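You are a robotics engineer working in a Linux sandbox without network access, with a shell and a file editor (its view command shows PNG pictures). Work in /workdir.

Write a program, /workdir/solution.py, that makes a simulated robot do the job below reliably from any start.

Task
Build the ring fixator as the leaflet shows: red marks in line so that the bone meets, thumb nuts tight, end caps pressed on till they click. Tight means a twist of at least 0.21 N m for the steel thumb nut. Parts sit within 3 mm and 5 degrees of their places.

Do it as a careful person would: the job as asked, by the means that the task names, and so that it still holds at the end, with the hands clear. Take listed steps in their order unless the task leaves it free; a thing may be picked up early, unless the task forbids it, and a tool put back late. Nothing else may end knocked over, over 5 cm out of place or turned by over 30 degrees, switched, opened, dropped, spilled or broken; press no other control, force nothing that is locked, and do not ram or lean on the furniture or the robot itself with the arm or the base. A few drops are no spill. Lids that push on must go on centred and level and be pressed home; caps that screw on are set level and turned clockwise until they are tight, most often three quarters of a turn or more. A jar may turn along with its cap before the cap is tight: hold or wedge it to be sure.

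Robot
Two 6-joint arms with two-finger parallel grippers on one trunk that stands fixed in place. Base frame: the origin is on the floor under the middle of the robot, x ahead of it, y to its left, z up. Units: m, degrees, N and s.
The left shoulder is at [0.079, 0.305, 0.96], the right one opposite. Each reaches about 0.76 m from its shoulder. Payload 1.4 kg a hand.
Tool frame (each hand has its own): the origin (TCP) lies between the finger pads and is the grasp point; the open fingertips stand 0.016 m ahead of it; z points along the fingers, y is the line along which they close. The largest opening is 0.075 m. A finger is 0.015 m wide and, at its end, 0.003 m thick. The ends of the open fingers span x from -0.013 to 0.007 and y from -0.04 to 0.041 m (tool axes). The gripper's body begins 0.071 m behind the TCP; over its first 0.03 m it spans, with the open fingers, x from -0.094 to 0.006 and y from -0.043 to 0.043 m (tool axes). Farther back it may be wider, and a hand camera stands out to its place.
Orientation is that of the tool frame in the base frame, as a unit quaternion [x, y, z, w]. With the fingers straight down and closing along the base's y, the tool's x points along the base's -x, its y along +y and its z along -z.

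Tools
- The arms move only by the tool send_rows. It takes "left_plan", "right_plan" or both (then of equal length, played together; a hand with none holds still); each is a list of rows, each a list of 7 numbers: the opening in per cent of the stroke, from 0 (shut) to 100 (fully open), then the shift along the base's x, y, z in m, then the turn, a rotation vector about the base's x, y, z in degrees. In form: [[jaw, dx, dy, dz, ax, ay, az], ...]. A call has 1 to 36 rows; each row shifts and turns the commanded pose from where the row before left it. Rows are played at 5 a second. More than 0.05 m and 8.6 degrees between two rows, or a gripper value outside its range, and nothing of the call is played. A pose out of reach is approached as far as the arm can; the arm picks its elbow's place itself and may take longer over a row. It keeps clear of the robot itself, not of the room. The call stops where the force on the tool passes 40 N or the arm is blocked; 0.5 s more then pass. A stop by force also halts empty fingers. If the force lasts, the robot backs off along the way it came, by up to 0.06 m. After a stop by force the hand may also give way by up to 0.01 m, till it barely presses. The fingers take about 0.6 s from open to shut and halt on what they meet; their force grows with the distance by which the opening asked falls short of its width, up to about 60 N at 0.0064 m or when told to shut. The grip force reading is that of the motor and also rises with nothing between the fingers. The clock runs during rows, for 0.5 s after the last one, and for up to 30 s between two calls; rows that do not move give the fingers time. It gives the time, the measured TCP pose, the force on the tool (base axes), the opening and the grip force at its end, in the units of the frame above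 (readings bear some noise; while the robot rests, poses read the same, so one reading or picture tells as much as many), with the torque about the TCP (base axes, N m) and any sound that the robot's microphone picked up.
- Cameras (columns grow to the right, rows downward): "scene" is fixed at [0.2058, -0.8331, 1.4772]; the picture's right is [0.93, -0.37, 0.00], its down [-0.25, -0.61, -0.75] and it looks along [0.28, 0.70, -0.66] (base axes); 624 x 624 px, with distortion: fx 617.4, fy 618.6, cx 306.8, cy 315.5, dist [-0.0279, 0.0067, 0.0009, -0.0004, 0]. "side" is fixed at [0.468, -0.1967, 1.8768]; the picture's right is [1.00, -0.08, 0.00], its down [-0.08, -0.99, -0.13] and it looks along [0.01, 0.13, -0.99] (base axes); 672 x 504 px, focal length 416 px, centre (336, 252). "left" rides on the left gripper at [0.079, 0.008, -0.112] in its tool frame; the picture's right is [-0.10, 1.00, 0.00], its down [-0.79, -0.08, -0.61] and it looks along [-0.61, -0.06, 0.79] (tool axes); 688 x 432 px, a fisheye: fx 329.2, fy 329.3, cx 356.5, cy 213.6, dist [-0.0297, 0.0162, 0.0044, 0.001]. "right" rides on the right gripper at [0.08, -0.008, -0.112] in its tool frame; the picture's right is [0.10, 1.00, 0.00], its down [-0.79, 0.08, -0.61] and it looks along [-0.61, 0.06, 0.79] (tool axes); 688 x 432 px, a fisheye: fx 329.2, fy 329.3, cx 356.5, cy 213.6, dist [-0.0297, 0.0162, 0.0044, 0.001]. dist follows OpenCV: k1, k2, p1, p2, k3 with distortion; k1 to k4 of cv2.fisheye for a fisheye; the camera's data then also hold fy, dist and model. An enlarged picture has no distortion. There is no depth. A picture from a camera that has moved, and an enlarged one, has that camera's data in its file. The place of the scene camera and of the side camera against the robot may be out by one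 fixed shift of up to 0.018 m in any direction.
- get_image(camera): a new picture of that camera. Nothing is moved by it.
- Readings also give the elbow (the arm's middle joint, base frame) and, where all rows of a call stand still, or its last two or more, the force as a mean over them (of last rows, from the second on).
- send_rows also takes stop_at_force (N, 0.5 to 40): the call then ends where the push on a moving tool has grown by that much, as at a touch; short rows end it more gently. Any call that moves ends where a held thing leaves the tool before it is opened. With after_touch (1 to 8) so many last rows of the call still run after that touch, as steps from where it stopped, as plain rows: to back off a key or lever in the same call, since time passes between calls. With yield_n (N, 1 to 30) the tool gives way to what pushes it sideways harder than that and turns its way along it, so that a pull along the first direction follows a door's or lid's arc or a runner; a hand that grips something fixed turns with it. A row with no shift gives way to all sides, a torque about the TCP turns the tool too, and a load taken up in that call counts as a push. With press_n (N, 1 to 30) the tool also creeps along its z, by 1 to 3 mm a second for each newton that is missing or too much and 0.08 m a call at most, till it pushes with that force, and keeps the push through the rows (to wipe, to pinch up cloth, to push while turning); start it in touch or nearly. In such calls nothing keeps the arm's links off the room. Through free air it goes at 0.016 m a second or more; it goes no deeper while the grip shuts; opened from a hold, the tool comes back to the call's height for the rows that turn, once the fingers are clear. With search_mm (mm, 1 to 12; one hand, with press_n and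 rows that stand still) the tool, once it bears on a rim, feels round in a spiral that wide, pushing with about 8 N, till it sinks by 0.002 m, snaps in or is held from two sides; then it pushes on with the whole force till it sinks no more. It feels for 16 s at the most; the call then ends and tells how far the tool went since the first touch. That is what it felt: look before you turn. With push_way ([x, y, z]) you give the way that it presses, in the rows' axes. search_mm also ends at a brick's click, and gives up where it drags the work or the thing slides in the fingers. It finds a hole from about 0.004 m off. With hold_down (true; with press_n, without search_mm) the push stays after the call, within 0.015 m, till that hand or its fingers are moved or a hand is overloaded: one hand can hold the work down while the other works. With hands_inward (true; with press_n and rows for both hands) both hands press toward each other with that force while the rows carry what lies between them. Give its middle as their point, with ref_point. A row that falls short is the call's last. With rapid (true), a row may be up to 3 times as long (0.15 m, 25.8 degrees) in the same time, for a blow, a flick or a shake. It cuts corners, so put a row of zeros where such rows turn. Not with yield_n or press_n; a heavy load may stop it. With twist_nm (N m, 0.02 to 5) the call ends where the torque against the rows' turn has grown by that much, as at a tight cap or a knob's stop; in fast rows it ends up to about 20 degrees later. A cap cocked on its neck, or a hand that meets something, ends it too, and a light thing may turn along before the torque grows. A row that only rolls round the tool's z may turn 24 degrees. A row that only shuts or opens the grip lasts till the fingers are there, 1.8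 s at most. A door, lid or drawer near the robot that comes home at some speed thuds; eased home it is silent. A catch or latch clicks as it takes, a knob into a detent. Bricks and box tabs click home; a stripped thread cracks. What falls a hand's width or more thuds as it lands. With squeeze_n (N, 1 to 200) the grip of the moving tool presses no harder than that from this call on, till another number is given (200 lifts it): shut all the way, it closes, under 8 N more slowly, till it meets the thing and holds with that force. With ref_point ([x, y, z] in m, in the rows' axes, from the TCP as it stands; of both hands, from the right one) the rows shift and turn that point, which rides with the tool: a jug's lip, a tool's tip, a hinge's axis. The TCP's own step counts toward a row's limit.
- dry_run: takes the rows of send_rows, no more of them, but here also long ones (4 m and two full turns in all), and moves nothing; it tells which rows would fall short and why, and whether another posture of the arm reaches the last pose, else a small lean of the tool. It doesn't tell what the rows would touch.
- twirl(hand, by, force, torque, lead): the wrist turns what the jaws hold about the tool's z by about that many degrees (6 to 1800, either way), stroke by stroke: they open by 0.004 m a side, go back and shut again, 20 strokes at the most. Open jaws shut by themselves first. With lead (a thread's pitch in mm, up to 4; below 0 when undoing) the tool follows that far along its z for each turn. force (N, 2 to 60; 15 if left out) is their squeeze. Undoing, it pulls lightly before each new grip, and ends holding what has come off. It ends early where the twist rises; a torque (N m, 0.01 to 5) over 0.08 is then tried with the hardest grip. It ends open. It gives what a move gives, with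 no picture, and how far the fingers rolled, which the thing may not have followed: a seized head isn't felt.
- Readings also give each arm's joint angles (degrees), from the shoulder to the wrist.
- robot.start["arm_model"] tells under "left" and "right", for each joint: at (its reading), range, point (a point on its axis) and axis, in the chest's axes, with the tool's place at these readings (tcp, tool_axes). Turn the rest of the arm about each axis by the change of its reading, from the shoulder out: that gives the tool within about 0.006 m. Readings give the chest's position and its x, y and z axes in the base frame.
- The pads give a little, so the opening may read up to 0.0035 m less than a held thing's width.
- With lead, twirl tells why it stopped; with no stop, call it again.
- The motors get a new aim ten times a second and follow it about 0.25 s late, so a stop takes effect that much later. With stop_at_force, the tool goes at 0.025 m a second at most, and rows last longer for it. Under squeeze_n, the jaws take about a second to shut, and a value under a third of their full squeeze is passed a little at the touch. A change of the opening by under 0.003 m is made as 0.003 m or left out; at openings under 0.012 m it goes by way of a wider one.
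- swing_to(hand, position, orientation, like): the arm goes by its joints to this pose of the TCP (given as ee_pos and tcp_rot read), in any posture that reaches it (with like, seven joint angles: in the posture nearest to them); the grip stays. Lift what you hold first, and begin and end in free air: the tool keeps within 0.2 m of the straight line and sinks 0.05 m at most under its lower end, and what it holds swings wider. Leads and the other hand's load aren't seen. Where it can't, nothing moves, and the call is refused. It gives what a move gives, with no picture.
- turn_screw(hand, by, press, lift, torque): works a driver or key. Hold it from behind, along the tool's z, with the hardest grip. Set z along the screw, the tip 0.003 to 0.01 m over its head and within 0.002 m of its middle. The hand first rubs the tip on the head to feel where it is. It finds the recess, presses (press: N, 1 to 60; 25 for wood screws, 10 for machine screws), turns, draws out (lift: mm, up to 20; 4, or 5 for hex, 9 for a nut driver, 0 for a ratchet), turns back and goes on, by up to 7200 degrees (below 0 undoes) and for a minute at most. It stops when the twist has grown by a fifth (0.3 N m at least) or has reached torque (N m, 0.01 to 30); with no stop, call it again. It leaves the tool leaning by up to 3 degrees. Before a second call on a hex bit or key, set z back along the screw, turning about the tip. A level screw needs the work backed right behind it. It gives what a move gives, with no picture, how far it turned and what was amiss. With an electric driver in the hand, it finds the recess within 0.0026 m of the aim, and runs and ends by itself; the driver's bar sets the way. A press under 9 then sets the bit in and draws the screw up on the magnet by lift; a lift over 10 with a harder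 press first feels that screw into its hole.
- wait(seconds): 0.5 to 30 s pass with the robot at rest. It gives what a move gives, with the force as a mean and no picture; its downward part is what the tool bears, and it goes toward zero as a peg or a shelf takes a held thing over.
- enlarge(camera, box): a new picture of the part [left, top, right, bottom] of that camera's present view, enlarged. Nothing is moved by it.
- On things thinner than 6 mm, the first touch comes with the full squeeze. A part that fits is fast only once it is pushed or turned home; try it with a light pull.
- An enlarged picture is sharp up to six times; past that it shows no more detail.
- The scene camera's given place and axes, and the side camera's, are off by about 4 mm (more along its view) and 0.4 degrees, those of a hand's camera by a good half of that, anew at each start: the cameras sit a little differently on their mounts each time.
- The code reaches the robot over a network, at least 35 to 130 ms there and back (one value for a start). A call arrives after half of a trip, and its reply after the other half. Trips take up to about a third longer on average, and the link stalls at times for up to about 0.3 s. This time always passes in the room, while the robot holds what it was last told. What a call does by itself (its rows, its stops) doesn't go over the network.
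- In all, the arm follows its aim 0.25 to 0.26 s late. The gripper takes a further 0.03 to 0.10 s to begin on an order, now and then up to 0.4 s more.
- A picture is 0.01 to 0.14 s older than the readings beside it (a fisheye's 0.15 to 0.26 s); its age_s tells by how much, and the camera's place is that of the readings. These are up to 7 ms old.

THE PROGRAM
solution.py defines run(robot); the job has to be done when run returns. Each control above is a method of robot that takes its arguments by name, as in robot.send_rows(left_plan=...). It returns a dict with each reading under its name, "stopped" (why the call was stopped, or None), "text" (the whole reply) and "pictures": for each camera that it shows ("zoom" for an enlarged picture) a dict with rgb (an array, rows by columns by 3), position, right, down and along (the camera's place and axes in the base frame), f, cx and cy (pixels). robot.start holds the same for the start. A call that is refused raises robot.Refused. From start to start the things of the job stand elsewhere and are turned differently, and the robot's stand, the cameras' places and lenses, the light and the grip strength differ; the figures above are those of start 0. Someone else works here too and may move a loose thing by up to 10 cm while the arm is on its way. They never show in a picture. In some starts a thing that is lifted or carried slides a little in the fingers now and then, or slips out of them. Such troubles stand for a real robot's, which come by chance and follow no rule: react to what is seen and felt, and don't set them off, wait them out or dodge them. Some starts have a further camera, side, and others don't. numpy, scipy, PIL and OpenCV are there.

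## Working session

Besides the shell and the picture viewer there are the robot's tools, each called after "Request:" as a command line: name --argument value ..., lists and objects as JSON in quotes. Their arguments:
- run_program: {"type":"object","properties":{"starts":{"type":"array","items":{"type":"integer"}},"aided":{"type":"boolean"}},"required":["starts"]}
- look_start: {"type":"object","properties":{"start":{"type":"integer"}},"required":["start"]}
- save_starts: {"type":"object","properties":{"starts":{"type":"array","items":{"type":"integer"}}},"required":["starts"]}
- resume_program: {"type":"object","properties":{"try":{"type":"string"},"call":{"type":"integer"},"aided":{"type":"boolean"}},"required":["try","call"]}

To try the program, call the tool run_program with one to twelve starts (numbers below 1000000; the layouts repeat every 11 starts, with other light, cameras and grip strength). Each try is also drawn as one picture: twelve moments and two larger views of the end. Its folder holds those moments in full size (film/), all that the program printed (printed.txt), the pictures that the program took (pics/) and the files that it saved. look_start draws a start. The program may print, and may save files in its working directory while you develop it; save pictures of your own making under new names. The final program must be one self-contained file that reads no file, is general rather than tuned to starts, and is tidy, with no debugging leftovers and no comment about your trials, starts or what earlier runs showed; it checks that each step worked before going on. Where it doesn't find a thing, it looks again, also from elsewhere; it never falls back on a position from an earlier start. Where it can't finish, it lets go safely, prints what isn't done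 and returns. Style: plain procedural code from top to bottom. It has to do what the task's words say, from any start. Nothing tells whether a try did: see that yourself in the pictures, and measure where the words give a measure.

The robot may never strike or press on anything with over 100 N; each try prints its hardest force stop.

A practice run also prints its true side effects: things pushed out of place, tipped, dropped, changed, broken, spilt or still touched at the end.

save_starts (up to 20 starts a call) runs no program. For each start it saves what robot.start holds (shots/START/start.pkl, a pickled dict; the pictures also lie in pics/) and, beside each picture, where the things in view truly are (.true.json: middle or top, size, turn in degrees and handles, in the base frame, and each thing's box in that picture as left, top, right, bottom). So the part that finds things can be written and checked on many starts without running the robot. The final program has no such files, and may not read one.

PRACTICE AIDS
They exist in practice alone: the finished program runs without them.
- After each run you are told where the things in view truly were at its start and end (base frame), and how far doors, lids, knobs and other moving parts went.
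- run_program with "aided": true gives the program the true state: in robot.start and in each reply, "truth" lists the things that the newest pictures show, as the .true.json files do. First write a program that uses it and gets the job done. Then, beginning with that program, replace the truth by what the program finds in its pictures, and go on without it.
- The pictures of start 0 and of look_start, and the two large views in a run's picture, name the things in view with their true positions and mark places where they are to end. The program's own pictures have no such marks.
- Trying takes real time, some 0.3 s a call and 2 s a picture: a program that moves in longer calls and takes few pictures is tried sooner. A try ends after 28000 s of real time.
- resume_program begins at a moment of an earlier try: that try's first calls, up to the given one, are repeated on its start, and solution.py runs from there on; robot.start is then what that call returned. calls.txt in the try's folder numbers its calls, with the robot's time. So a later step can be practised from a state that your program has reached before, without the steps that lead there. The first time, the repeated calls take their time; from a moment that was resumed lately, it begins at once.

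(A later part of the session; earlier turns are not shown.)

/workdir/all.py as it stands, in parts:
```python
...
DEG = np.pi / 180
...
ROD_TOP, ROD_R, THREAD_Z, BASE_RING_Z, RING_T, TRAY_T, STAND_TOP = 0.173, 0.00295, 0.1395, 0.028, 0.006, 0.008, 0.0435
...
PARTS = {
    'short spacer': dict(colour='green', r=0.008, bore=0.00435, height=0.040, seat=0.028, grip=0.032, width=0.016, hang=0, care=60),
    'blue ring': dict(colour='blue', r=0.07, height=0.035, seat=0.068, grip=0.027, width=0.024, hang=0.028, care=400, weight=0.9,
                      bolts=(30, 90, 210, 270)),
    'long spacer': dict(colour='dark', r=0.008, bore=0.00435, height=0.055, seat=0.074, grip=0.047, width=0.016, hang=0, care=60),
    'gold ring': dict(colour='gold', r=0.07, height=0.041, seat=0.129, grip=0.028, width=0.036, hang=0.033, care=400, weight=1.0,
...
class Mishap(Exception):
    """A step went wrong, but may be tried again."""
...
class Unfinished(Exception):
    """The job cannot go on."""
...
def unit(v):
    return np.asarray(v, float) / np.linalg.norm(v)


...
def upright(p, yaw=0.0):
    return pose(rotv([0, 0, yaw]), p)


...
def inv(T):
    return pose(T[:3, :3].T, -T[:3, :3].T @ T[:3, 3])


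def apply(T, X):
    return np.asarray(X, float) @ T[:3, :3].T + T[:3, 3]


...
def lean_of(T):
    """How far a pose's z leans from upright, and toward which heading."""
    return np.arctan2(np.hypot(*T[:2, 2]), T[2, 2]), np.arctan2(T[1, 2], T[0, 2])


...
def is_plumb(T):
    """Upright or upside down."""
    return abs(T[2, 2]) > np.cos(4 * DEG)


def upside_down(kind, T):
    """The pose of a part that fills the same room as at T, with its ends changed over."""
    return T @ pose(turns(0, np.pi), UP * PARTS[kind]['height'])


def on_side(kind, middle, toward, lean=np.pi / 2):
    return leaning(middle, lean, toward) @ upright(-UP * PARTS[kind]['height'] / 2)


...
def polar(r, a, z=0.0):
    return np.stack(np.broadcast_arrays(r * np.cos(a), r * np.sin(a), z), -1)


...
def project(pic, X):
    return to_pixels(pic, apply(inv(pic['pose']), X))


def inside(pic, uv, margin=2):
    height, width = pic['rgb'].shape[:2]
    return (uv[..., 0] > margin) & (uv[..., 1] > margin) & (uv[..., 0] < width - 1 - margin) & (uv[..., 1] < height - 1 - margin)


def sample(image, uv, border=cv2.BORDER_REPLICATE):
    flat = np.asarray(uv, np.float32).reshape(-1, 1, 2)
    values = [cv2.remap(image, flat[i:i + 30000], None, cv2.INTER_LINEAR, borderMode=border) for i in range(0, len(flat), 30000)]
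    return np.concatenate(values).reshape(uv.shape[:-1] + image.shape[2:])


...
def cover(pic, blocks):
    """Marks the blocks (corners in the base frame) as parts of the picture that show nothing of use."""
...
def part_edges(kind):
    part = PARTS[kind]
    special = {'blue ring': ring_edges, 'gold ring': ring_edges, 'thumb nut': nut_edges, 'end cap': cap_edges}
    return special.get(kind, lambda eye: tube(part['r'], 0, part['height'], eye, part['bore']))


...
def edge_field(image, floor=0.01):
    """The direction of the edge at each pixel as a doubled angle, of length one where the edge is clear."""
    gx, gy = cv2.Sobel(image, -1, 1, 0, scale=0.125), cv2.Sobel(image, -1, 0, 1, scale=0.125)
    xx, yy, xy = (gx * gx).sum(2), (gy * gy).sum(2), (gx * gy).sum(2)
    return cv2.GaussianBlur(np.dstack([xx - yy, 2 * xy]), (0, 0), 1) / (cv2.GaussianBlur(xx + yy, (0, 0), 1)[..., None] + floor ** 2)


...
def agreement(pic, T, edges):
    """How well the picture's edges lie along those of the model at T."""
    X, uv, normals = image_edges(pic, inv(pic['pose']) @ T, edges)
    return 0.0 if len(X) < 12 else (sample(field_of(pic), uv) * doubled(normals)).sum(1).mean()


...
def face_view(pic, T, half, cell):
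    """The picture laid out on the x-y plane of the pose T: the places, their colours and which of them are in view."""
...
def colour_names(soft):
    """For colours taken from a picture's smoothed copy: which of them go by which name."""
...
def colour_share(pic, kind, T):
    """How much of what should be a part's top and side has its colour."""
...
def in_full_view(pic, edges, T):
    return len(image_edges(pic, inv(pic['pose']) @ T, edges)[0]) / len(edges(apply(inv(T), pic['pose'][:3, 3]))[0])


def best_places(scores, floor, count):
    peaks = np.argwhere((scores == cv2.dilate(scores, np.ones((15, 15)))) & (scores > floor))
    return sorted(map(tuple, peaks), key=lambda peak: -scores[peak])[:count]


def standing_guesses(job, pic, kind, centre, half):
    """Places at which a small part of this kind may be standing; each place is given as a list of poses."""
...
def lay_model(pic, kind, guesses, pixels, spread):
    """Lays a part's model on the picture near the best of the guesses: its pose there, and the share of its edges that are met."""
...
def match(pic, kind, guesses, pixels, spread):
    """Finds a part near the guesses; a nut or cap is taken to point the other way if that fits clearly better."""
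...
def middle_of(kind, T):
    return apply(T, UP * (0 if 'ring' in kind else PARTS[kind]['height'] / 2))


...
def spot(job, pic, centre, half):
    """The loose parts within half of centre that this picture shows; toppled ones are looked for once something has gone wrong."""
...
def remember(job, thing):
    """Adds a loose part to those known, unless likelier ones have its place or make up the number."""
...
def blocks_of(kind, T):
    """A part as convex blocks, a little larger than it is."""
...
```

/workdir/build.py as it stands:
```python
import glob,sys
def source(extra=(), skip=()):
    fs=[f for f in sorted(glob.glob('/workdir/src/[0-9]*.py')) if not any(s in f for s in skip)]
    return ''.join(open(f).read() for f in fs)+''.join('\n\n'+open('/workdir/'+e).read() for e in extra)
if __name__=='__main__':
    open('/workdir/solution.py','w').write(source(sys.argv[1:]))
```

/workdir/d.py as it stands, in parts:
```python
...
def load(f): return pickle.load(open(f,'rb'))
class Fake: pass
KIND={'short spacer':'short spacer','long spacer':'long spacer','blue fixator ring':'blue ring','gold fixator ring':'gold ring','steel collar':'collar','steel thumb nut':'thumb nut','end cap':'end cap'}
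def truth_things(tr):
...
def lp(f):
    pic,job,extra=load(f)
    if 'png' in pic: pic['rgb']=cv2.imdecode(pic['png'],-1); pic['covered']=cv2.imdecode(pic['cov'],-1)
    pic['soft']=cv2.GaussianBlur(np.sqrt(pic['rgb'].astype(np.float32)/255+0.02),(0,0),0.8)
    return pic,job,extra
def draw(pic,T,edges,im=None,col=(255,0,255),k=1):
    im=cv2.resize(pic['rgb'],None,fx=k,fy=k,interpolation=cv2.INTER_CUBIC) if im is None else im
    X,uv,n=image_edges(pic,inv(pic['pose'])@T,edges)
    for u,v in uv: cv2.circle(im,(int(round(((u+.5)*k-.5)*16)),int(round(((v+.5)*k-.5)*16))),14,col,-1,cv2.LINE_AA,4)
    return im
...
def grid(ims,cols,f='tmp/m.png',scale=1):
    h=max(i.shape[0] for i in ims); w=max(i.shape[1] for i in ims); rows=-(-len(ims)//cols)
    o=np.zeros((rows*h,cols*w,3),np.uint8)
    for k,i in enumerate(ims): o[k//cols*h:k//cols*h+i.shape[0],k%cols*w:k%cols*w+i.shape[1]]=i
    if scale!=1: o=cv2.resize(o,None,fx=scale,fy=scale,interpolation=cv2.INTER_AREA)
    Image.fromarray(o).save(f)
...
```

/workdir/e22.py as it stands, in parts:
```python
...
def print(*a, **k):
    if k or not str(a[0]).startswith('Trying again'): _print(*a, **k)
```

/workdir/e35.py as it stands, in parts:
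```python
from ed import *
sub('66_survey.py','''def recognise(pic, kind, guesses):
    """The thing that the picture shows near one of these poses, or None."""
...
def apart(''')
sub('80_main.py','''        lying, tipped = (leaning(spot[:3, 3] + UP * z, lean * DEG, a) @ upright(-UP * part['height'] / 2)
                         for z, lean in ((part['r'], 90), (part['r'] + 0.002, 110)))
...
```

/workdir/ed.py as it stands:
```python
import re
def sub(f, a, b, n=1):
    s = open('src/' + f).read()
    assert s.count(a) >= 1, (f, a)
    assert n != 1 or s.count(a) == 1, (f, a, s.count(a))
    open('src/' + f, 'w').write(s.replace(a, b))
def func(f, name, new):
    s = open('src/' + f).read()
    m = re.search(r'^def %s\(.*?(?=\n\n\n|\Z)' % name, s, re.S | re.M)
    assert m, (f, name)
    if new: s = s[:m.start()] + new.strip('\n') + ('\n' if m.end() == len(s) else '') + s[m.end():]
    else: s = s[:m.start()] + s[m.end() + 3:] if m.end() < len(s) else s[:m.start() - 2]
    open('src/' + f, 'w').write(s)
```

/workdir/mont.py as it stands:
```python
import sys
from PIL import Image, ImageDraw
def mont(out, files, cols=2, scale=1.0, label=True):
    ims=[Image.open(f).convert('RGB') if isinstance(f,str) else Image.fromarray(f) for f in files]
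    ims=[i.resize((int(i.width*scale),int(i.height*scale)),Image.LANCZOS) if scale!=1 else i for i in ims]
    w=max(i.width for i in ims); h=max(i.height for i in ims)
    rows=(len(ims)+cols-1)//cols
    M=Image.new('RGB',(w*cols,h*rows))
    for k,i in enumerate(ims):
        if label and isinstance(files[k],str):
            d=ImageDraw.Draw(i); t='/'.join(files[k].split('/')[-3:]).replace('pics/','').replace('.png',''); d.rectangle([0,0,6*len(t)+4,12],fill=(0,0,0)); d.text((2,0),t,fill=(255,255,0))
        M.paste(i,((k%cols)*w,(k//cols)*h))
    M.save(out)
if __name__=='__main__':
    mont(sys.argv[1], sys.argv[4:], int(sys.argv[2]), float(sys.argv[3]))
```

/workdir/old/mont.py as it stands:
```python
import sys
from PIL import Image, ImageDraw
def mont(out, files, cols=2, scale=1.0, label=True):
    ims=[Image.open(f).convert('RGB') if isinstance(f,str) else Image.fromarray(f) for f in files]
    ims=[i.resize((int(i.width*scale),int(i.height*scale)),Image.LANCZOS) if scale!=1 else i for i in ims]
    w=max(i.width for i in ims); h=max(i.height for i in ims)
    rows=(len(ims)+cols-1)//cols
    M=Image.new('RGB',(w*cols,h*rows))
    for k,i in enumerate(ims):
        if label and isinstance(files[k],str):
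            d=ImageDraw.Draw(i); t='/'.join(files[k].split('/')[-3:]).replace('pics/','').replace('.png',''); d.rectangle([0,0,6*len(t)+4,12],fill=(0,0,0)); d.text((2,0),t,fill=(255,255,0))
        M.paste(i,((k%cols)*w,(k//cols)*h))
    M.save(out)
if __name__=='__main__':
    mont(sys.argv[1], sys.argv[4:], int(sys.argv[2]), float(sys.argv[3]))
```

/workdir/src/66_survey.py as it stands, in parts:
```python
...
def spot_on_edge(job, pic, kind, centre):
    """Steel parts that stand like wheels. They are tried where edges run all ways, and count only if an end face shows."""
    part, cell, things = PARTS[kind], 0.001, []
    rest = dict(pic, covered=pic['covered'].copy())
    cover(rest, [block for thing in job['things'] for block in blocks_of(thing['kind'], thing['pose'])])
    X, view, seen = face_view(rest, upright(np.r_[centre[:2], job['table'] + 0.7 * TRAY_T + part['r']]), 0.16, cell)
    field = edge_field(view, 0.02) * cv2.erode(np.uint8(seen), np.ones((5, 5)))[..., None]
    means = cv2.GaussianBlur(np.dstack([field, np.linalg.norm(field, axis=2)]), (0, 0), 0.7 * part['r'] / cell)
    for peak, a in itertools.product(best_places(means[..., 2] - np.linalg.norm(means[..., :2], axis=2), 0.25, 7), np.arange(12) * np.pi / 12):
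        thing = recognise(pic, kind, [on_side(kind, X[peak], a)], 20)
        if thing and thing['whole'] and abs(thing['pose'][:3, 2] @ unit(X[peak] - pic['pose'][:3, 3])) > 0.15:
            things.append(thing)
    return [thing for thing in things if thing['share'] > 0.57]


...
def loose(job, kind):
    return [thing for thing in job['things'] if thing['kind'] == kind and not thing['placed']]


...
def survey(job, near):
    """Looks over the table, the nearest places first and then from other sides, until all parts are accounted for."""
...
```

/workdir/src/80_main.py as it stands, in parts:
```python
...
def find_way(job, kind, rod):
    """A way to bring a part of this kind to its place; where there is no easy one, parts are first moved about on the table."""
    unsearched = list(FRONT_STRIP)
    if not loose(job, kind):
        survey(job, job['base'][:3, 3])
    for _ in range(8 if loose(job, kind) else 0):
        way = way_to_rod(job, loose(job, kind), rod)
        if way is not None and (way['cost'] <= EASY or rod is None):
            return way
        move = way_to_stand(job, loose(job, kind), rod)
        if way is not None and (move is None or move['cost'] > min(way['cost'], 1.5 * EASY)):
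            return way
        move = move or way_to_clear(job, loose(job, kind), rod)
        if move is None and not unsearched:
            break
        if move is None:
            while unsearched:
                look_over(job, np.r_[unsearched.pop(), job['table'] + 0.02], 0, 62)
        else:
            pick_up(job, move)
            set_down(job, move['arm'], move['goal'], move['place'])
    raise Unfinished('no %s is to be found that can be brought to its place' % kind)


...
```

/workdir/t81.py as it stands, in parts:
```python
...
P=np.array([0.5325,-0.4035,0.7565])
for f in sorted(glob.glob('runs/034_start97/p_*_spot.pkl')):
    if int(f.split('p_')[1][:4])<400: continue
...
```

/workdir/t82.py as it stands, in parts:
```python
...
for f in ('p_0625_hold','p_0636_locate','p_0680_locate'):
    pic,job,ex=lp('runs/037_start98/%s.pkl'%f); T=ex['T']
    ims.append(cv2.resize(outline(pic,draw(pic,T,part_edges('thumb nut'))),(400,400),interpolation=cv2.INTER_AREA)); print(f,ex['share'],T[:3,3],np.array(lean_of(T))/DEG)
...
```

View /workdir/tmp/m.png

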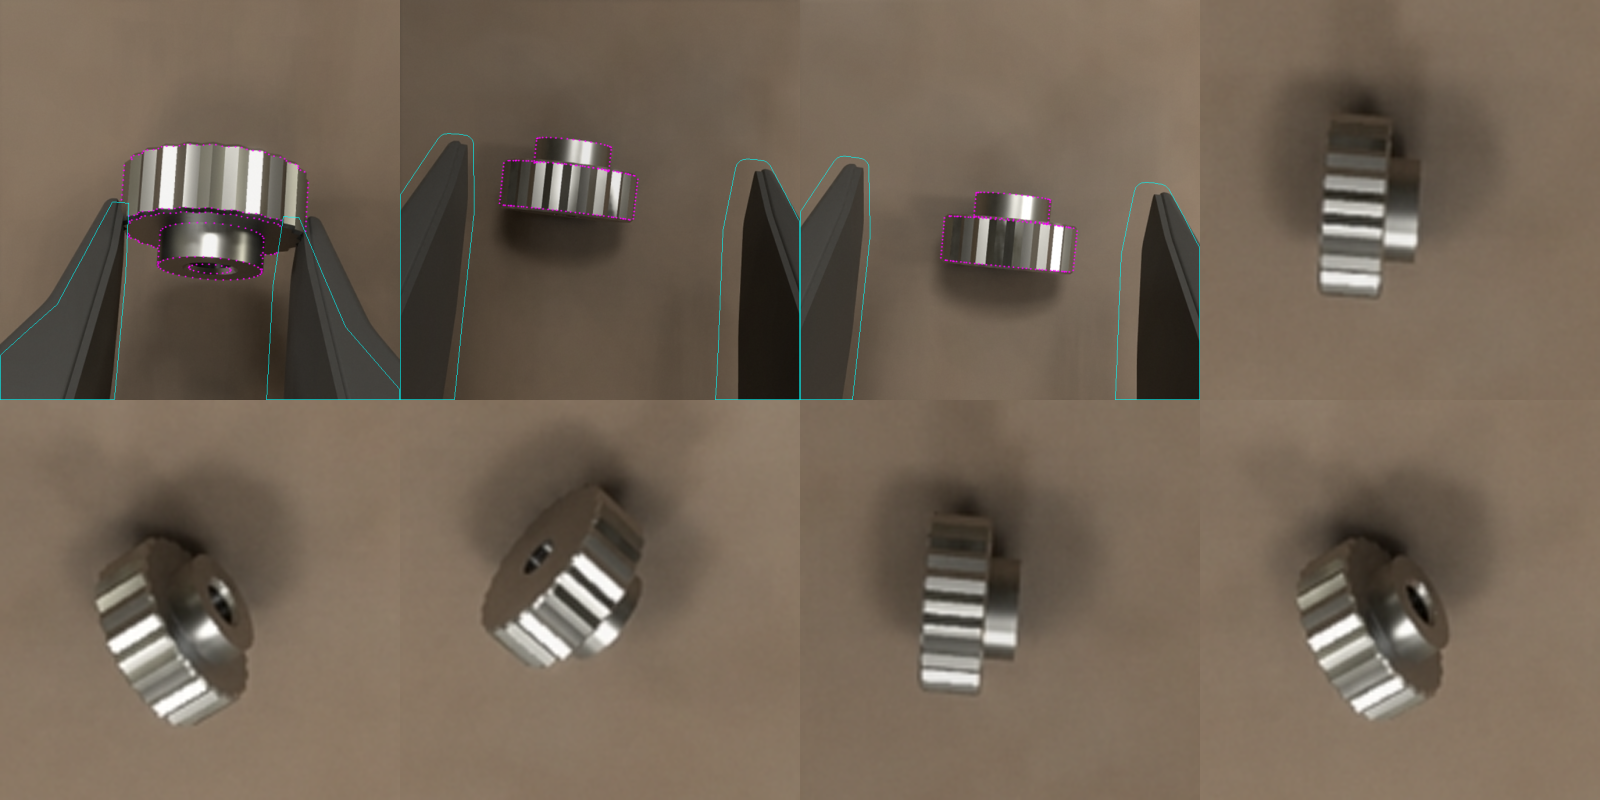

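```bash
cd /workdir && cat > t83.py <<'E'
from d import *
import sys
run,kind,P,A,n0={'c':('034_start97','collar',np.array([0.5325,-0.4035,0.7565]),77,400),'n':('037_start98','thumb nut',np.array([0.391,-0.3165,0.752]),-91,636)}[sys.argv[1]]
rows=[]
for f in sorted(glob.glob('runs/%s/p_*_spot.pkl'%run)):
    if int(f.split('p_')[1][:4])<n0: continue
    pic,job,ex=lp(f); centre=ex['centre']
    if sys.argv[1]=='c' and np.abs(centre-P)[:2].max()>0.2 and int(f.split('p_')[1][:4])>520: continue
    job['things']=[t for t in job['things'] if t['placed'] or is_plumb(t['pose'])]
    for t in spot(job,pic,centre,0.16): remember(job,t)
    part,cell=PARTS[kind],0.001
    rest = dict(pic, covered=pic['covered'].copy())
    cover(rest, [block for thing in job['things'] for block in blocks_of(thing['kind'], thing['pose'])])
    X, view, seen = face_view(rest, upright(np.r_[centre[:2], job['table'] + 0.7 * TRAY_T + part['r']]), 0.16, cell)
    field = edge_field(view, 0.02) * cv2.erode(np.uint8(seen), np.ones((5, 5)))[..., None]
    means = cv2.GaussianBlur(np.dstack([field, np.linalg.norm(field, axis=2)]), (0, 0), 0.7 * part['r'] / cell)
    sc=means[..., 2] - np.linalg.norm(means[..., :2], axis=2); E=part_edges(kind)
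    for rank,peak in enumerate(best_places(sc, 0.1, 9)):
        near=np.hypot(*(X[peak]-P)[:2])<0.015
        if not near and (rank>6 or sc[peak]<0.2): continue
        r=[match(pic,kind,[on_side(kind,X[peak],a)],20,0.004) for a in np.arange(12)*np.pi/12]
        r=[(T,s) for T,s in r if in_full_view(pic,E,T)>0.99]
        if not r: continue
        T,s=max(r,key=lambda x:x[1])
        true=np.hypot(*(middle_of(kind,T)-P)[:2])<0.008 and abs(np.sin(lean_of(T)[1]-A*DEG))<0.2
        rows.append(dict(f=f,rank=rank,score=sc[peak],near=near,true=true,T=T,share=s,X=X[peak]))
pickle.dump(rows,open('tmp/cand_%s.pkl'%sys.argv[1],'wb')); print(len(rows),sum(r['true'] for r in rows),sum(r['near'] for r in rows))
E
(OMP_NUM_THREADS=1 timeout 1500 python3 t83.py c 2>&1 | tail -3) & OMP_NUM_THREADS=1 timeout 1500 python3 t83.py n 2>&1 | tail -3; wait
```

```text
384 18 19
144 8 8
```

```bash
cd /workdir && cat > t84.py <<'E'
from d import *
ims=[]
def flank(pic,kind,T):
    part=PARTS[kind]; e=unit(apply(inv(T),pic['pose'][:3,3]))+T[2,:3]
    X=polar(part['r'],np.arctan2(e[1],e[0])+np.linspace(-0.7,0.7,24),part['height']-0.0045)
    c=sample(pic['soft'],project(pic,apply(T,X)))
    return colour_names(c)['pale'].mean(), np.ptp(c.mean(1)), c.mean(1).max()
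for key,kind in (('c','collar'),('n','thumb nut')):
    rows=load('tmp/cand_%s.pkl'%key); last=None; E=part_edges(kind)
    for r in sorted(rows,key=lambda r:(not r['true'],r['f'])):
        if not r['near'] and r['share']<0.62: continue
        if r['f']!=last: pic,job,ex=lp(r['f']); last=r['f']
        T=r['T']; M=middle_of(kind,T)
        face=abs(T[:3,2]@unit(M-pic['pose'][:3,3]))
        if not r['near'] and face<0.15: continue
        print(key,r['f'][-13:-9],'T' if r['true'] else 'n' if r['near'] else '-','rank %d sc %.2f share %.2f agr %.2f face %.2f lean %3.0f z %3.0f col %.2f'%(r['rank'],r['score'],r['share'],agreement(pic,T,E),face,lean_of(T)[0]/DEG,1000*(M[2]-job['table']),colour_share(pic,kind,T)),'flank %.2f %.2f %.2f'%flank(pic,kind,T),M[:2].round(2) if not r['near'] else '')
        if not r['true']:
            u,v=project(pic,M).astype(int); im=draw(pic,T,E,k=2); im=np.pad(im,((100,100),(100,100),(0,0)))[2*v:2*v+200,2*u:2*u+200].copy()
            cv2.putText(im,'%s %s %.2f'%(key,r['f'][-13:-9],r['share']),(2,14),0,0.5,(255,255,0),1); ims.append(im)
grid(ims,8)
E
python3 t84.py | tail -70
```

```text
c 0405 T rank 1 sc 0.54 share 0.70 agr 0.36 face 0.01 lean  90 z  19 col 1.00 flank 1.00 0.34 0.97 
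c 0405 T rank 2 sc 0.53 share 0.71 agr 0.39 face 0.04 lean  92 z  13 col 1.00 flank 1.00 0.34 0.97 
c 0409 T rank 1 sc 0.55 share 0.82 agr 0.45 face 0.36 lean  91 z  21 col 1.00 flank 1.00 0.37 0.98 
c 0411 T rank 2 sc 0.54 share 0.81 agr 0.41 face 0.01 lean  94 z  19 col 1.00 flank 1.00 0.28 0.91 
c 0415 T rank 1 sc 0.58 share 0.90 agr 0.48 face 0.02 lean  90 z  19 col 1.00 flank 1.00 0.37 1.00 
c 0415 T rank 2 sc 0.51 share 0.90 agr 0.47 face 0.02 lean  90 z  16 col 1.00 flank 1.00 0.37 1.00 
c 0443 T rank 0 sc 0.54 share 0.86 agr 0.51 face 0.35 lean  90 z  18 col 1.00 flank 1.00 0.30 0.95 
c 0445 T rank 3 sc 0.55 share 0.82 agr 0.33 face 0.02 lean  97 z  23 col 1.00 flank 1.00 0.25 0.94 
c 0445 T rank 4 sc 0.46 share 0.74 agr 0.36 face 0.04 lean  96 z  14 col 1.00 flank 1.00 0.26 0.94 
c 0481 T rank 0 sc 0.62 share 0.74 agr 0.50 face 0.33 lean  91 z  16 col 1.00 flank 1.00 0.39 1.00 
c 0564 T rank 4 sc 0.55 share 0.80 agr 0.49 face 0.01 lean  89 z  20 col 1.00 flank 1.00 0.33 0.96 
c 0566 T rank 1 sc 0.57 share 0.92 agr 0.49 face 0.02 lean  90 z  17 col 1.00 flank 1.00 0.35 0.96 
c 0566 T rank 2 sc 0.50 share 0.90 agr 0.54 face 0.01 lean  90 z  20 col 1.00 flank 1.00 0.35 0.96 
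c 0568 T rank 0 sc 0.54 share 0.85 agr 0.50 face 0.33 lean  91 z  19 col 1.00 flank 1.00 0.31 0.95 
c 0570 T rank 3 sc 0.54 share 0.81 agr 0.40 face 0.03 lean  96 z  14 col 1.00 flank 1.00 0.25 0.89 
c 0570 T rank 4 sc 0.48 share 0.76 agr 0.41 face 0.03 lean  96 z  10 col 1.00 flank 1.00 0.25 0.89 
c 0652 T rank 0 sc 0.61 share 0.73 agr 0.46 face 0.24 lean  86 z  13 col 1.00 flank 1.00 0.39 1.01 
c 0407 n rank 3 sc 0.53 share 0.86 agr 0.35 face 0.04 lean 100 z  24 col 1.00 flank 1.00 0.29 0.94 
c 0466 - rank 0 sc 0.63 share 0.73 agr 0.51 face 0.82 lean  88 z  18 col 0.58 flank 0.08 0.11 0.78 [0.81 0.14]
c 0469 - rank 5 sc 0.59 share 0.69 agr 0.66 face 0.79 lean  97 z   4 col 0.00 flank 0.00 0.18 0.74 [ 0.81 -0.19]
c 0469 - rank 6 sc 0.59 share 0.67 agr 0.45 face 0.51 lean  93 z   9 col 0.00 flank 0.04 0.20 0.77 [ 0.8  -0.19]
c 0483 - rank 4 sc 0.36 share 0.70 agr 0.56 face 0.87 lean  97 z  14 col 0.00 flank 0.12 0.11 0.68 [ 0.78 -0.15]
c 0485 - rank 0 sc 0.53 share 0.72 agr 0.42 face 0.16 lean  95 z  19 col 0.83 flank 1.00 0.01 0.68 [ 0.76 -0.18]
c 0485 - rank 5 sc 0.46 share 0.73 agr 0.41 face 0.18 lean  95 z  18 col 0.83 flank 1.00 0.02 0.68 [ 0.76 -0.18]
c 0487 - rank 3 sc 0.56 share 0.71 agr 0.47 face 0.54 lean  92 z   4 col 0.00 flank 0.00 0.19 0.76 [ 0.79 -0.17]
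c 0490 - rank 0 sc 0.61 share 0.71 agr 0.51 face 0.80 lean  92 z  17 col 0.17 flank 0.00 0.08 0.70 [0.8  0.14]
c 0492 - rank 2 sc 0.56 share 0.67 agr 0.30 face 0.82 lean  92 z  22 col 1.00 flank 1.00 0.03 0.67 [0.74 0.03]
c 0564 n rank 3 sc 0.56 share 0.77 agr 0.48 face 0.01 lean  90 z  25 col 1.00 flank 1.00 0.33 0.96 
c 0628 - rank 1 sc 0.53 share 0.72 agr 0.42 face 0.16 lean  95 z  19 col 0.83 flank 1.00 0.01 0.68 [ 0.76 -0.18]
c 0628 - rank 3 sc 0.46 share 0.71 agr 0.42 face 0.16 lean  95 z  18 col 0.83 flank 1.00 0.01 0.68 [ 0.76 -0.18]
n 0640 T rank 0 sc 0.46 share 0.66 agr 0.35 face 0.36 lean  88 z  26 col 1.00 flank 1.00 0.44 0.99 [ 0.39 -0.31]
n 0646 T rank 1 sc 0.43 share 0.71 agr 0.36 face 0.04 lean  83 z  20 col 0.58 flank 0.83 0.39 0.84 
n 0678 T rank 0 sc 0.43 share 0.79 agr 0.40 face 0.46 lean  89 z  17 col 1.00 flank 1.00 0.41 1.00 [ 0.39 -0.31]
n 0678 T rank 2 sc 0.40 share 0.77 agr 0.39 face 0.44 lean  89 z  22 col 1.00 flank 1.00 0.40 1.00 
n 0682 T rank 0 sc 0.41 share 0.86 agr 0.30 face 0.02 lean  88 z  23 col 0.58 flank 0.96 0.43 0.86 
n 0684 T rank 1 sc 0.47 share 0.70 agr 0.37 face 0.37 lean  88 z  23 col 1.00 flank 1.00 0.42 0.99 [ 0.39 -0.31]
n 0690 T rank 1 sc 0.43 share 0.76 agr 0.41 face 0.03 lean  82 z  27 col 0.58 flank 0.92 0.41 0.87 
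n 0704 T rank 0 sc 0.43 share 0.74 agr 0.37 face 0.20 lean  89 z  18 col 0.92 flank 1.00 0.42 0.93 [ 0.39 -0.32]
n 0638 n rank 0 sc 0.38 share 0.74 agr 0.36 face 0.05 lean  87 z  34 col 0.58 flank 0.88 0.42 0.88 
n 0642 - rank 1 sc 0.43 share 0.72 agr 0.35 face 0.31 lean  92 z  32 col 0.00 flank 1.00 0.45 0.99 [ 0.38 -0.32]
n 0644 n rank 0 sc 0.38 share 0.81 agr 0.41 face 0.02 lean  83 z  36 col 0.50 flank 0.96 0.46 0.96 
n 0650 - rank 1 sc 0.52 share 0.70 agr 0.26 face 0.75 lean  97 z  28 col 0.92 flank 1.00 0.20 0.85 [0.74 0.14]
n 0657 - rank 0 sc 0.57 share 0.70 agr 0.24 face 0.74 lean  88 z  32 col 0.58 flank 0.21 0.14 0.80 [0.72 0.29]
n 0688 n rank 0 sc 0.39 share 0.80 agr 0.44 face 0.03 lean  86 z  29 col 0.58 flank 0.88 0.47 0.90 
n 0694 - rank 1 sc 0.52 share 0.72 agr 0.30 face 0.76 lean  95 z  26 col 0.83 flank 1.00 0.21 0.88 [0.74 0.14]
n 0706 n rank 2 sc 0.40 share 0.69 agr 0.17 face 0.07 lean  88 z  22 col 0.33 flank 0.71 0.51 0.99 
```

View /workdir/tmp/m.png

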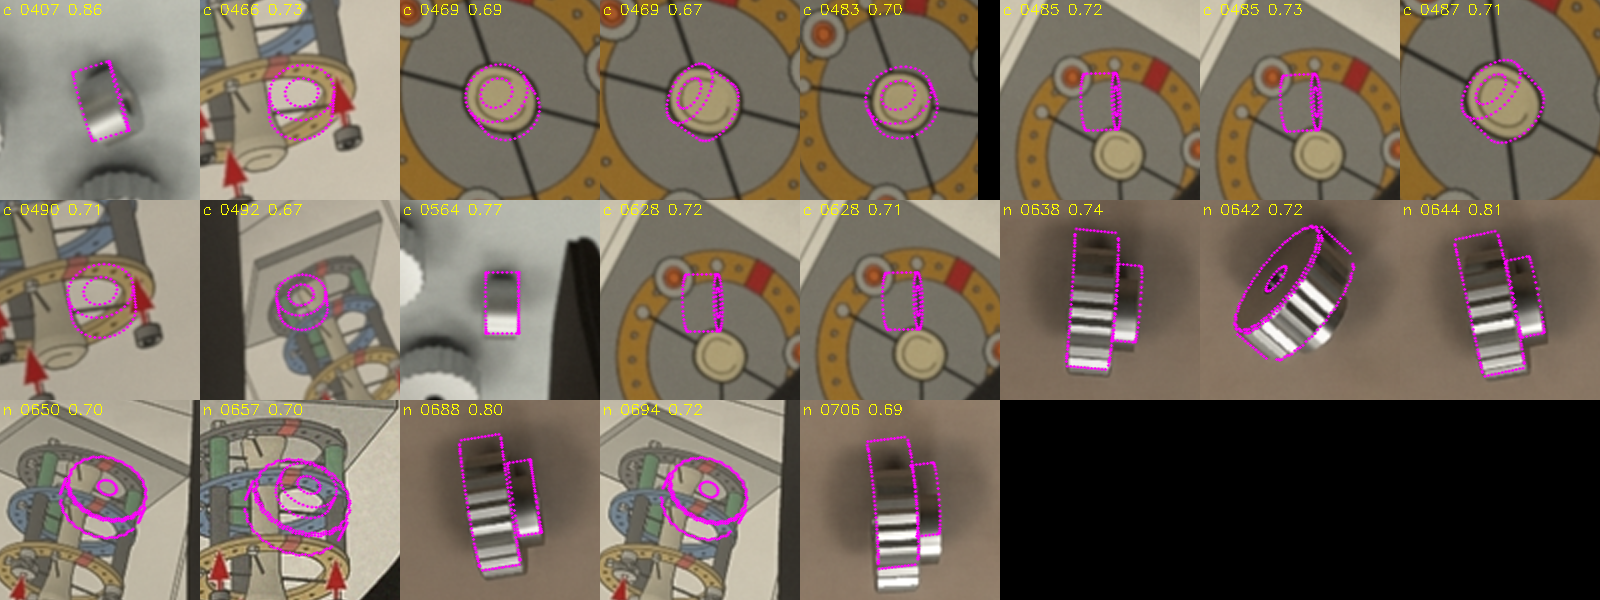

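```bash
cd /workdir && sed -e "s/if not r\['near'\] and face<0.15: continue/if r['near'] or flank(pic,kind,T)[1]<0.15 or flank(pic,kind,T)[0]<0.4: continue/" -e "s/r\['share'\]<0.62/r['share']<0.55/" t84.py > t85.py && python3 t85.py | tail -40
```

```text
c 0443 T rank 4 sc 0.41 share 0.61 agr 0.21 face 0.29 lean  97 z  18 col 1.00 flank 1.00 0.32 0.95 [ 0.54 -0.41]
c 0407 - rank 0 sc 0.64 share 0.64 agr 0.33 face 0.02 lean 100 z   9 col 1.00 flank 1.00 0.17 0.67 [ 0.5  -0.29]
c 0411 - rank 0 sc 0.70 share 0.66 agr 0.36 face 0.01 lean  84 z  20 col 0.83 flank 0.92 0.17 0.67 [ 0.49 -0.3 ]
c 0413 - rank 1 sc 0.64 share 0.70 agr 0.55 face 0.02 lean  91 z   9 col 0.25 flank 0.54 0.48 0.96 [ 0.29 -0.45]
c 0424 - rank 4 sc 0.52 share 0.65 agr 0.44 face 0.02 lean  89 z   5 col 1.00 flank 0.62 0.26 0.75 [0.52 0.13]
c 0426 - rank 5 sc 0.32 share 0.59 agr 0.28 face 0.02 lean  83 z   6 col 1.00 flank 1.00 0.22 0.80 [0.52 0.36]
c 0426 - rank 6 sc 0.29 share 0.58 agr 0.26 face 0.03 lean  81 z   6 col 1.00 flank 1.00 0.21 0.81 [0.57 0.36]
c 0428 - rank 1 sc 0.63 share 0.69 agr 0.53 face 0.02 lean  89 z  12 col 0.42 flank 0.50 0.21 0.67 [0.29 0.44]
c 0466 - rank 5 sc 0.58 share 0.76 agr 0.00 face 0.03 lean  85 z  22 col 1.00 flank 0.67 0.15 0.80 [ 0.73 -0.03]
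c 0469 - rank 4 sc 0.60 share 0.61 agr 0.69 face 0.88 lean  98 z  11 col 0.58 flank 0.92 0.18 0.66 [ 0.8  -0.19]
c 0477 - rank 0 sc 0.61 share 0.74 agr 0.46 face 0.02 lean  94 z   4 col 1.00 flank 0.46 0.34 0.79 [ 0.28 -0.57]
c 0492 - rank 3 sc 0.54 share 0.55 agr 0.32 face 0.03 lean  92 z  13 col 1.00 flank 1.00 0.15 0.68 [0.51 0.14]
c 0496 - rank 0 sc 0.39 share 0.64 agr 0.59 face 0.01 lean  95 z   6 col 0.00 flank 1.00 0.22 0.78 [0.25 0.16]
c 0499 - rank 2 sc 0.39 share 0.55 agr 0.59 face 0.01 lean  84 z   9 col 1.00 flank 0.96 0.22 0.72 [ 0.24 -0.17]
c 0501 - rank 4 sc 0.40 share 0.57 agr 0.61 face 0.02 lean  78 z  12 col 1.00 flank 0.96 0.25 0.76 [ 0.29 -0.25]
c 0512 - rank 5 sc 0.28 share 0.66 agr 0.27 face 0.03 lean  86 z   8 col 1.00 flank 1.00 0.25 0.86 [0.52 0.37]
c 0512 - rank 6 sc 0.27 share 0.62 agr 0.35 face 0.02 lean  88 z   5 col 1.00 flank 1.00 0.27 0.84 [0.46 0.37]
c 0514 - rank 3 sc 0.30 share 0.61 agr 0.37 face 0.02 lean  88 z   5 col 1.00 flank 1.00 0.20 0.74 [0.52 0.42]
c 0514 - rank 6 sc 0.27 share 0.59 agr 0.29 face 0.02 lean  91 z   8 col 1.00 flank 1.00 0.26 0.85 [0.57 0.36]
c 0518 - rank 3 sc 0.37 share 0.73 agr 0.25 face 0.01 lean  92 z  11 col 1.00 flank 1.00 0.24 0.84 [0.57 0.41]
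c 0520 - rank 6 sc 0.25 share 0.66 agr 0.27 face 0.02 lean  86 z  10 col 1.00 flank 1.00 0.23 0.81 [0.46 0.42]
c 0560 - rank 2 sc 0.52 share 0.66 agr 0.43 face 0.02 lean  92 z   4 col 1.00 flank 0.79 0.32 0.82 [ 0.51 -0.18]
c 0564 - rank 1 sc 0.68 share 0.63 agr 0.53 face 0.02 lean  91 z  11 col 0.42 flank 0.54 0.34 0.92 [ 0.29 -0.45]
c 0630 - rank 3 sc 0.41 share 0.59 agr 0.60 face 0.02 lean  78 z  14 col 1.00 flank 0.96 0.27 0.77 [ 0.29 -0.25]
n 0640 T rank 0 sc 0.46 share 0.66 agr 0.35 face 0.36 lean  88 z  26 col 1.00 flank 1.00 0.44 0.99 [ 0.39 -0.31]
n 0678 T rank 0 sc 0.43 share 0.79 agr 0.40 face 0.46 lean  89 z  17 col 1.00 flank 1.00 0.41 1.00 [ 0.39 -0.31]
n 0684 T rank 1 sc 0.47 share 0.70 agr 0.37 face 0.37 lean  88 z  23 col 1.00 flank 1.00 0.42 0.99 [ 0.39 -0.31]
n 0704 T rank 0 sc 0.43 share 0.74 agr 0.37 face 0.20 lean  89 z  18 col 0.92 flank 1.00 0.42 0.93 [ 0.39 -0.32]
n 0642 - rank 1 sc 0.43 share 0.72 agr 0.35 face 0.31 lean  92 z  32 col 0.00 flank 1.00 0.45 0.99 [ 0.38 -0.32]
n 0650 - rank 1 sc 0.52 share 0.70 agr 0.26 face 0.75 lean  97 z  28 col 0.92 flank 1.00 0.20 0.85 [0.74 0.14]
n 0655 - rank 2 sc 0.53 share 0.64 agr 0.34 face 0.03 lean  67 z   9 col 0.75 flank 0.71 0.29 0.76 [0.38 0.38]
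n 0657 - rank 4 sc 0.33 share 0.61 agr 0.50 face 0.12 lean  99 z  21 col 1.00 flank 1.00 0.18 0.86 [0.69 0.23]
n 0667 - rank 2 sc 0.46 share 0.60 agr 0.36 face 0.06 lean  86 z  22 col 1.00 flank 1.00 0.25 0.89 [0.51 0.42]
n 0669 - rank 0 sc 0.52 share 0.72 agr 0.44 face 0.05 lean  86 z  15 col 1.00 flank 1.00 0.27 0.90 [0.39 0.37]
n 0672 - rank 0 sc 0.60 share 0.57 agr 0.30 face 0.03 lean  89 z  22 col 1.00 flank 1.00 0.37 0.92 [ 0.49 -0.04]
n 0686 - rank 1 sc 0.44 share 0.66 agr 0.18 face 0.01 lean  77 z  20 col 0.75 flank 0.75 0.55 0.99 [ 0.38 -0.32]
n 0694 - rank 1 sc 0.52 share 0.72 agr 0.30 face 0.76 lean  95 z  26 col 0.83 flank 1.00 0.21 0.88 [0.74 0.14]
n 0694 - rank 5 sc 0.37 share 0.57 agr 0.52 face 0.14 lean  95 z   6 col 1.00 flank 1.00 0.15 0.87 [0.75 0.1 ]
n 0697 - rank 1 sc 0.55 share 0.66 agr 0.36 face 0.00 lean  71 z  30 col 0.75 flank 0.96 0.30 0.81 [0.37 0.38]
```

View /workdir/tmp/m.png

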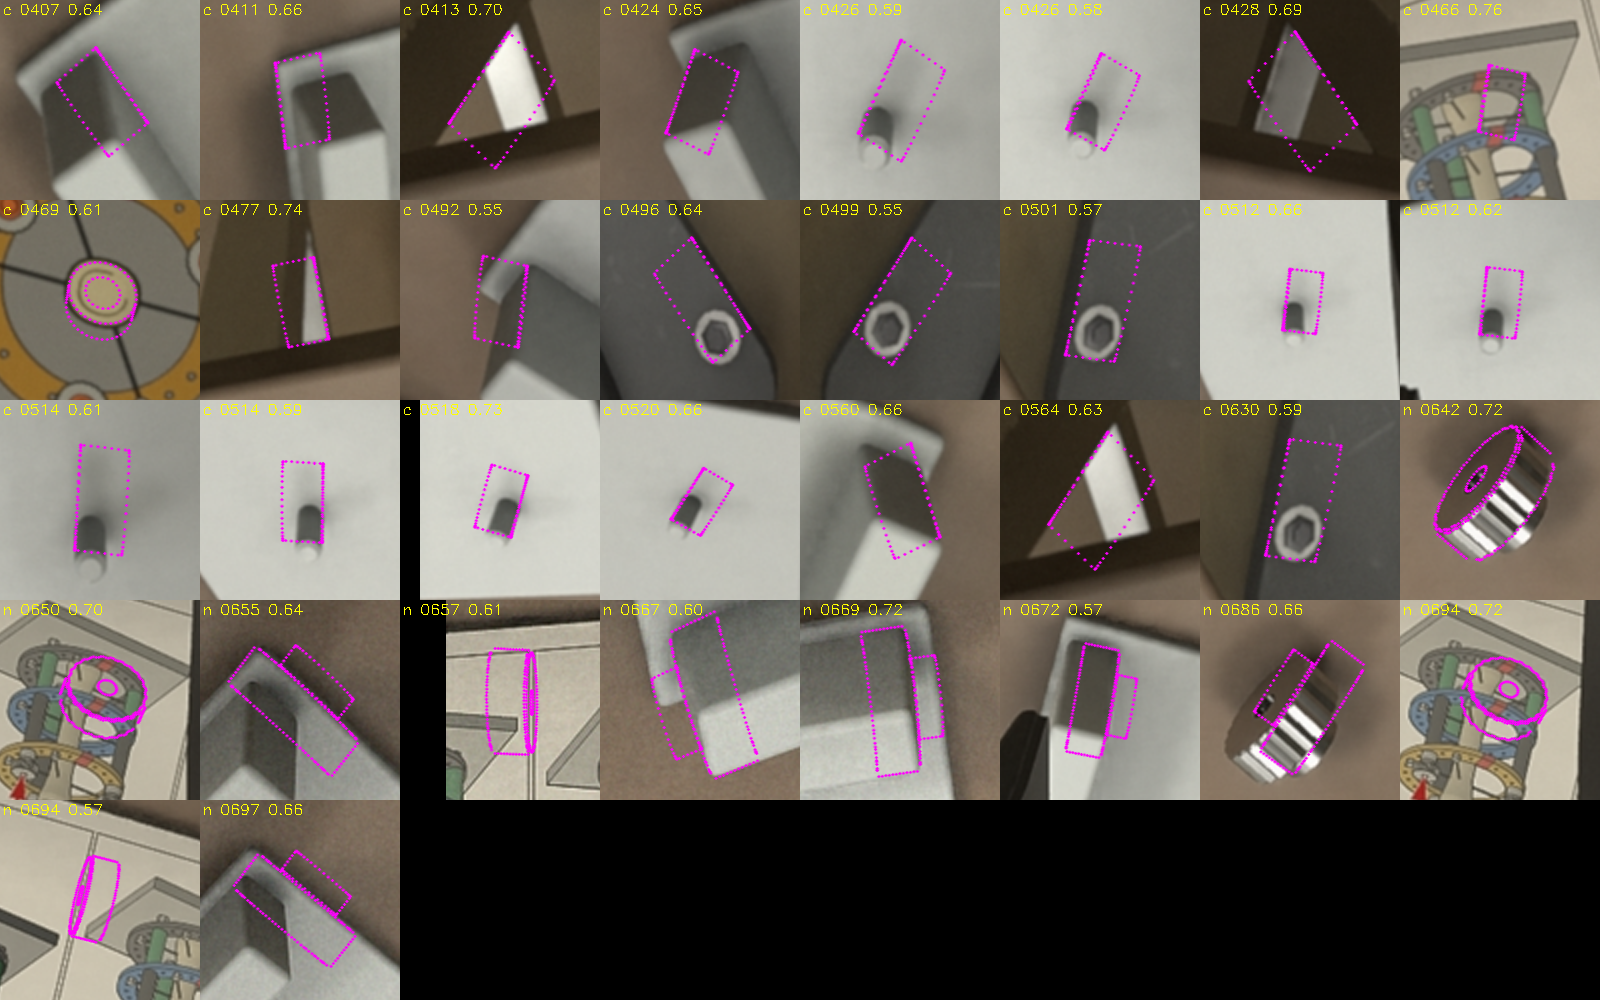

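```bash
cd /workdir && python3 - <<'E'
from ed import *
func('66_survey.py','colour_share','''def colours_on(pic, kind, T):
    """The picture's colours on a part's top and side, and which of them show; on steel only what faces up counts, the rest is a mirror."""
    part, eye = PARTS[kind], unit(apply(inv(T), pic['pose'][:3, 3]))
    if 'ring' in kind:
        X = polar(0.066, np.arange(36) * np.pi / 18, RING_T)
    elif part['colour'] == 'pale' and abs(T[2, 2]) < 0.5:
        X = polar(part['r'], np.arctan2(*(eye + T[2, :3])[1::-1]) + np.linspace(-0.7, 0.7, 24), part['height'] - 0.0045)
    else:
        toward = np.arctan2(eye[1], eye[0])
        X = polar((part['r'] + part['bore']) / 2, toward + np.linspace(-1.5, 1.5, 12), part['height'] - 0.003 * (kind == 'end cap'))
        if part['colour'] != 'pale':
            X = np.vstack([X, polar(part['r'], toward, np.linspace(0.003, part['height'] - 0.003, 12))])
    uv = project(pic, apply(T, X))
    return sample(pic['soft'], uv), inside(pic, uv) & (sample(pic['covered'], uv) == 0)


def colour_share(pic, kind, T):
    """How much of what should be a part has its colour."""
    colours, shown = colours_on(pic, kind, T)
    return (colour_names(colours)[PARTS[kind]['colour']] & shown).sum() / max(shown.sum(), 6)
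''')
sub('66_survey.py','''    """Steel parts that stand like wheels. They are tried where edges run all ways, and count only if an end face shows."""''','''    """Steel parts that stand like wheels. They are tried where edges run all ways; they must glint, and seen edge on fit very well."""''')
sub('66_survey.py','''        if thing and thing['whole'] and abs(thing['pose'][:3, 2] @ unit(X[peak] - pic['pose'][:3, 3])) > 0.15:
            things.append(thing)
    return [thing for thing in things if thing['share'] > 0.57]
''','''        if thing and thing['whole'] and np.ptp(colours_on(pic, kind, thing['pose'])[0].mean(1)) > 0.23:
            edge_on = abs(thing['pose'][:3, 2] @ unit(X[peak] - pic['pose'][:3, 3])) < 0.15
            things += [thing] * int(thing['share'] > (0.63 if edge_on else 0.5))
    return things
''')
sub('80_main.py','''    if not loose(job, kind):
        survey(job, job['base'][:3, 3])
    for _ in range(8 if loose(job, kind) else 0):
''','''    if not loose(job, kind):
        survey(job, job['base'][:3, 3])
    if not loose(job, kind):
        raise Unfinished('no %s is to be found' % kind)
    for _ in range(8):
''')
sub('80_main.py','''    raise Unfinished('no %s is to be found that can be brought to its place' % kind)
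''','''    job['site'] = loose(job, kind)[0]['pose']
    job['failed'].append(job['site'])
    raise Mishap('no hand can bring the %s to its place' % kind)
''')
E
cat > t86.py <<'E'
from d import *
import sys
run,kind,P,n0={'c':('034_start97','collar',np.array([0.5325,-0.4035,0.7565]),400),'n':('037_start98','thumb nut',np.array([0.391,-0.3165,0.752]),636)}[sys.argv[1]]
for f in sorted(glob.glob('runs/%s/p_*_spot.pkl'%run)):
    k=int(f.split('p_')[1][:4])
    if k<n0 or sys.argv[1]=='c' and k>525: continue
    pic,job,ex=lp(f); centre=ex['centre']
    job['things']=[t for t in job['things'] if t['placed'] or is_plumb(t['pose'])]
    for t in spot(job,pic,centre,0.16): remember(job,t)
    out=[(round(float(t['share']),2),int(1000*np.hypot(*(middle_of(kind,t['pose'])-P)[:2])),int(lean_of(t['pose'])[0]/DEG),int(lean_of(t['pose'])[1]/DEG)) for t in spot_on_edge(job,pic,kind,centre)]
    if out or np.abs(centre-P)[:2].max()<0.1: print(sys.argv[1],k,sorted(out,reverse=True)[:3],len(out),flush=True)
E
(OMP_NUM_THREADS=1 timeout 1500 python3 t86.py c 2>&1 | tail -30) & OMP_NUM_THREADS=1 timeout 1500 python3 t86.py n 2>&1 | tail -30; wait
```

```text
c 405 [(0.51, 0, 88, 166)] 1
c 407 [(0.71, 2, 100, 59)] 1
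c 409 [(0.67, 2, 91, 77)] 1
c 411 [(0.66, 0, 94, 73)] 1
c 415 [(0.75, 2, 90, 77), (0.75, 2, 90, 76)] 2
c 443 [(0.71, 3, 90, 76)] 1
c 445 [(0.67, 3, 97, 66), (0.54, 2, 90, 76), (0.52, 2, 89, 74)] 4
c 481 [(0.59, 2, 90, 75), (0.54, 2, 86, 77)] 2
n 638 [] 0
n 640 [(0.51, 2, 87, -92)] 1
n 642 [(0.57, 3, 91, -90)] 1
n 644 [(0.66, 4, 82, -92)] 1
n 678 [(0.64, 3, 89, -90), (0.62, 3, 88, -92), (0.59, 2, 92, 88)] 3
n 682 [(0.71, 3, 87, -92)] 1
n 684 [(0.55, 2, 88, -92)] 1
n 686 [] 0
n 688 [(0.65, 4, 85, -93)] 1
n 704 [(0.59, 2, 89, -91)] 1
n 706 [] 0
```

```bash
cd /workdir && cat > t87.py <<'E'
from d import *
import sys
n=bad=0; m=[]
for run in sorted(glob.glob('runs/03[34]_start*'))[int(sys.argv[1])::2]:
    for f in sorted(glob.glob(run+'/p_00*_spot.pkl')):
        pic,job,ex=lp(f)
        for poses in standing_guesses(job,pic,'thumb nut',ex['centre'],0.16):
            a=lay_model(pic,'thumb nut',poses,12,0.002)
            if a[1]<0.6 or colour_share(pic,'thumb nut',a[0])<0.6: continue
            b=lay_model(pic,'thumb nut',[upside_down('thumb nut',a[0])],12,0.002)
            if max(a[1],b[1])<0.72: continue
            n+=1; m.append(b[1]-a[1])
            if b[1]>a[1]+0.02: print(f,'%.2f %.2f'%(a[1],b[1]),a[0][:3,3].round(3),'%.2f'%in_full_view(pic,part_edges('thumb nut'),b[0]))
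    for f in sorted(glob.glob(run+'/p_*_locate.pkl')):
        pic,job,ex=lp(f)
        if ex['kind']!='thumb nut': continue
        a=lay_model(pic,'thumb nut',[ex['T']],12,0.005); b=lay_model(pic,'thumb nut',[upside_down('thumb nut',a[0])],30,0.005)
        n+=1; m.append(b[1]-a[1])
        if b[1]>a[1]+0.0: print(f,'%.2f %.2f'%(a[1],b[1]))
print(n,np.percentile(m,[5,50,95,100]))
E
(OMP_NUM_THREADS=1 timeout 560 python3 t87.py 0 2>&1 | tail -20) & OMP_NUM_THREADS=1 timeout 560 python3 t87.py 1 2>&1 | tail -20; wait
```

```text
104 [-0.6968 -0.2833 -0.1718 -0.0987]
runs/034_start100/p_0417_locate.pkl 0.09 0.11
110 [-0.7652 -0.3057 -0.1946  0.0255]
```

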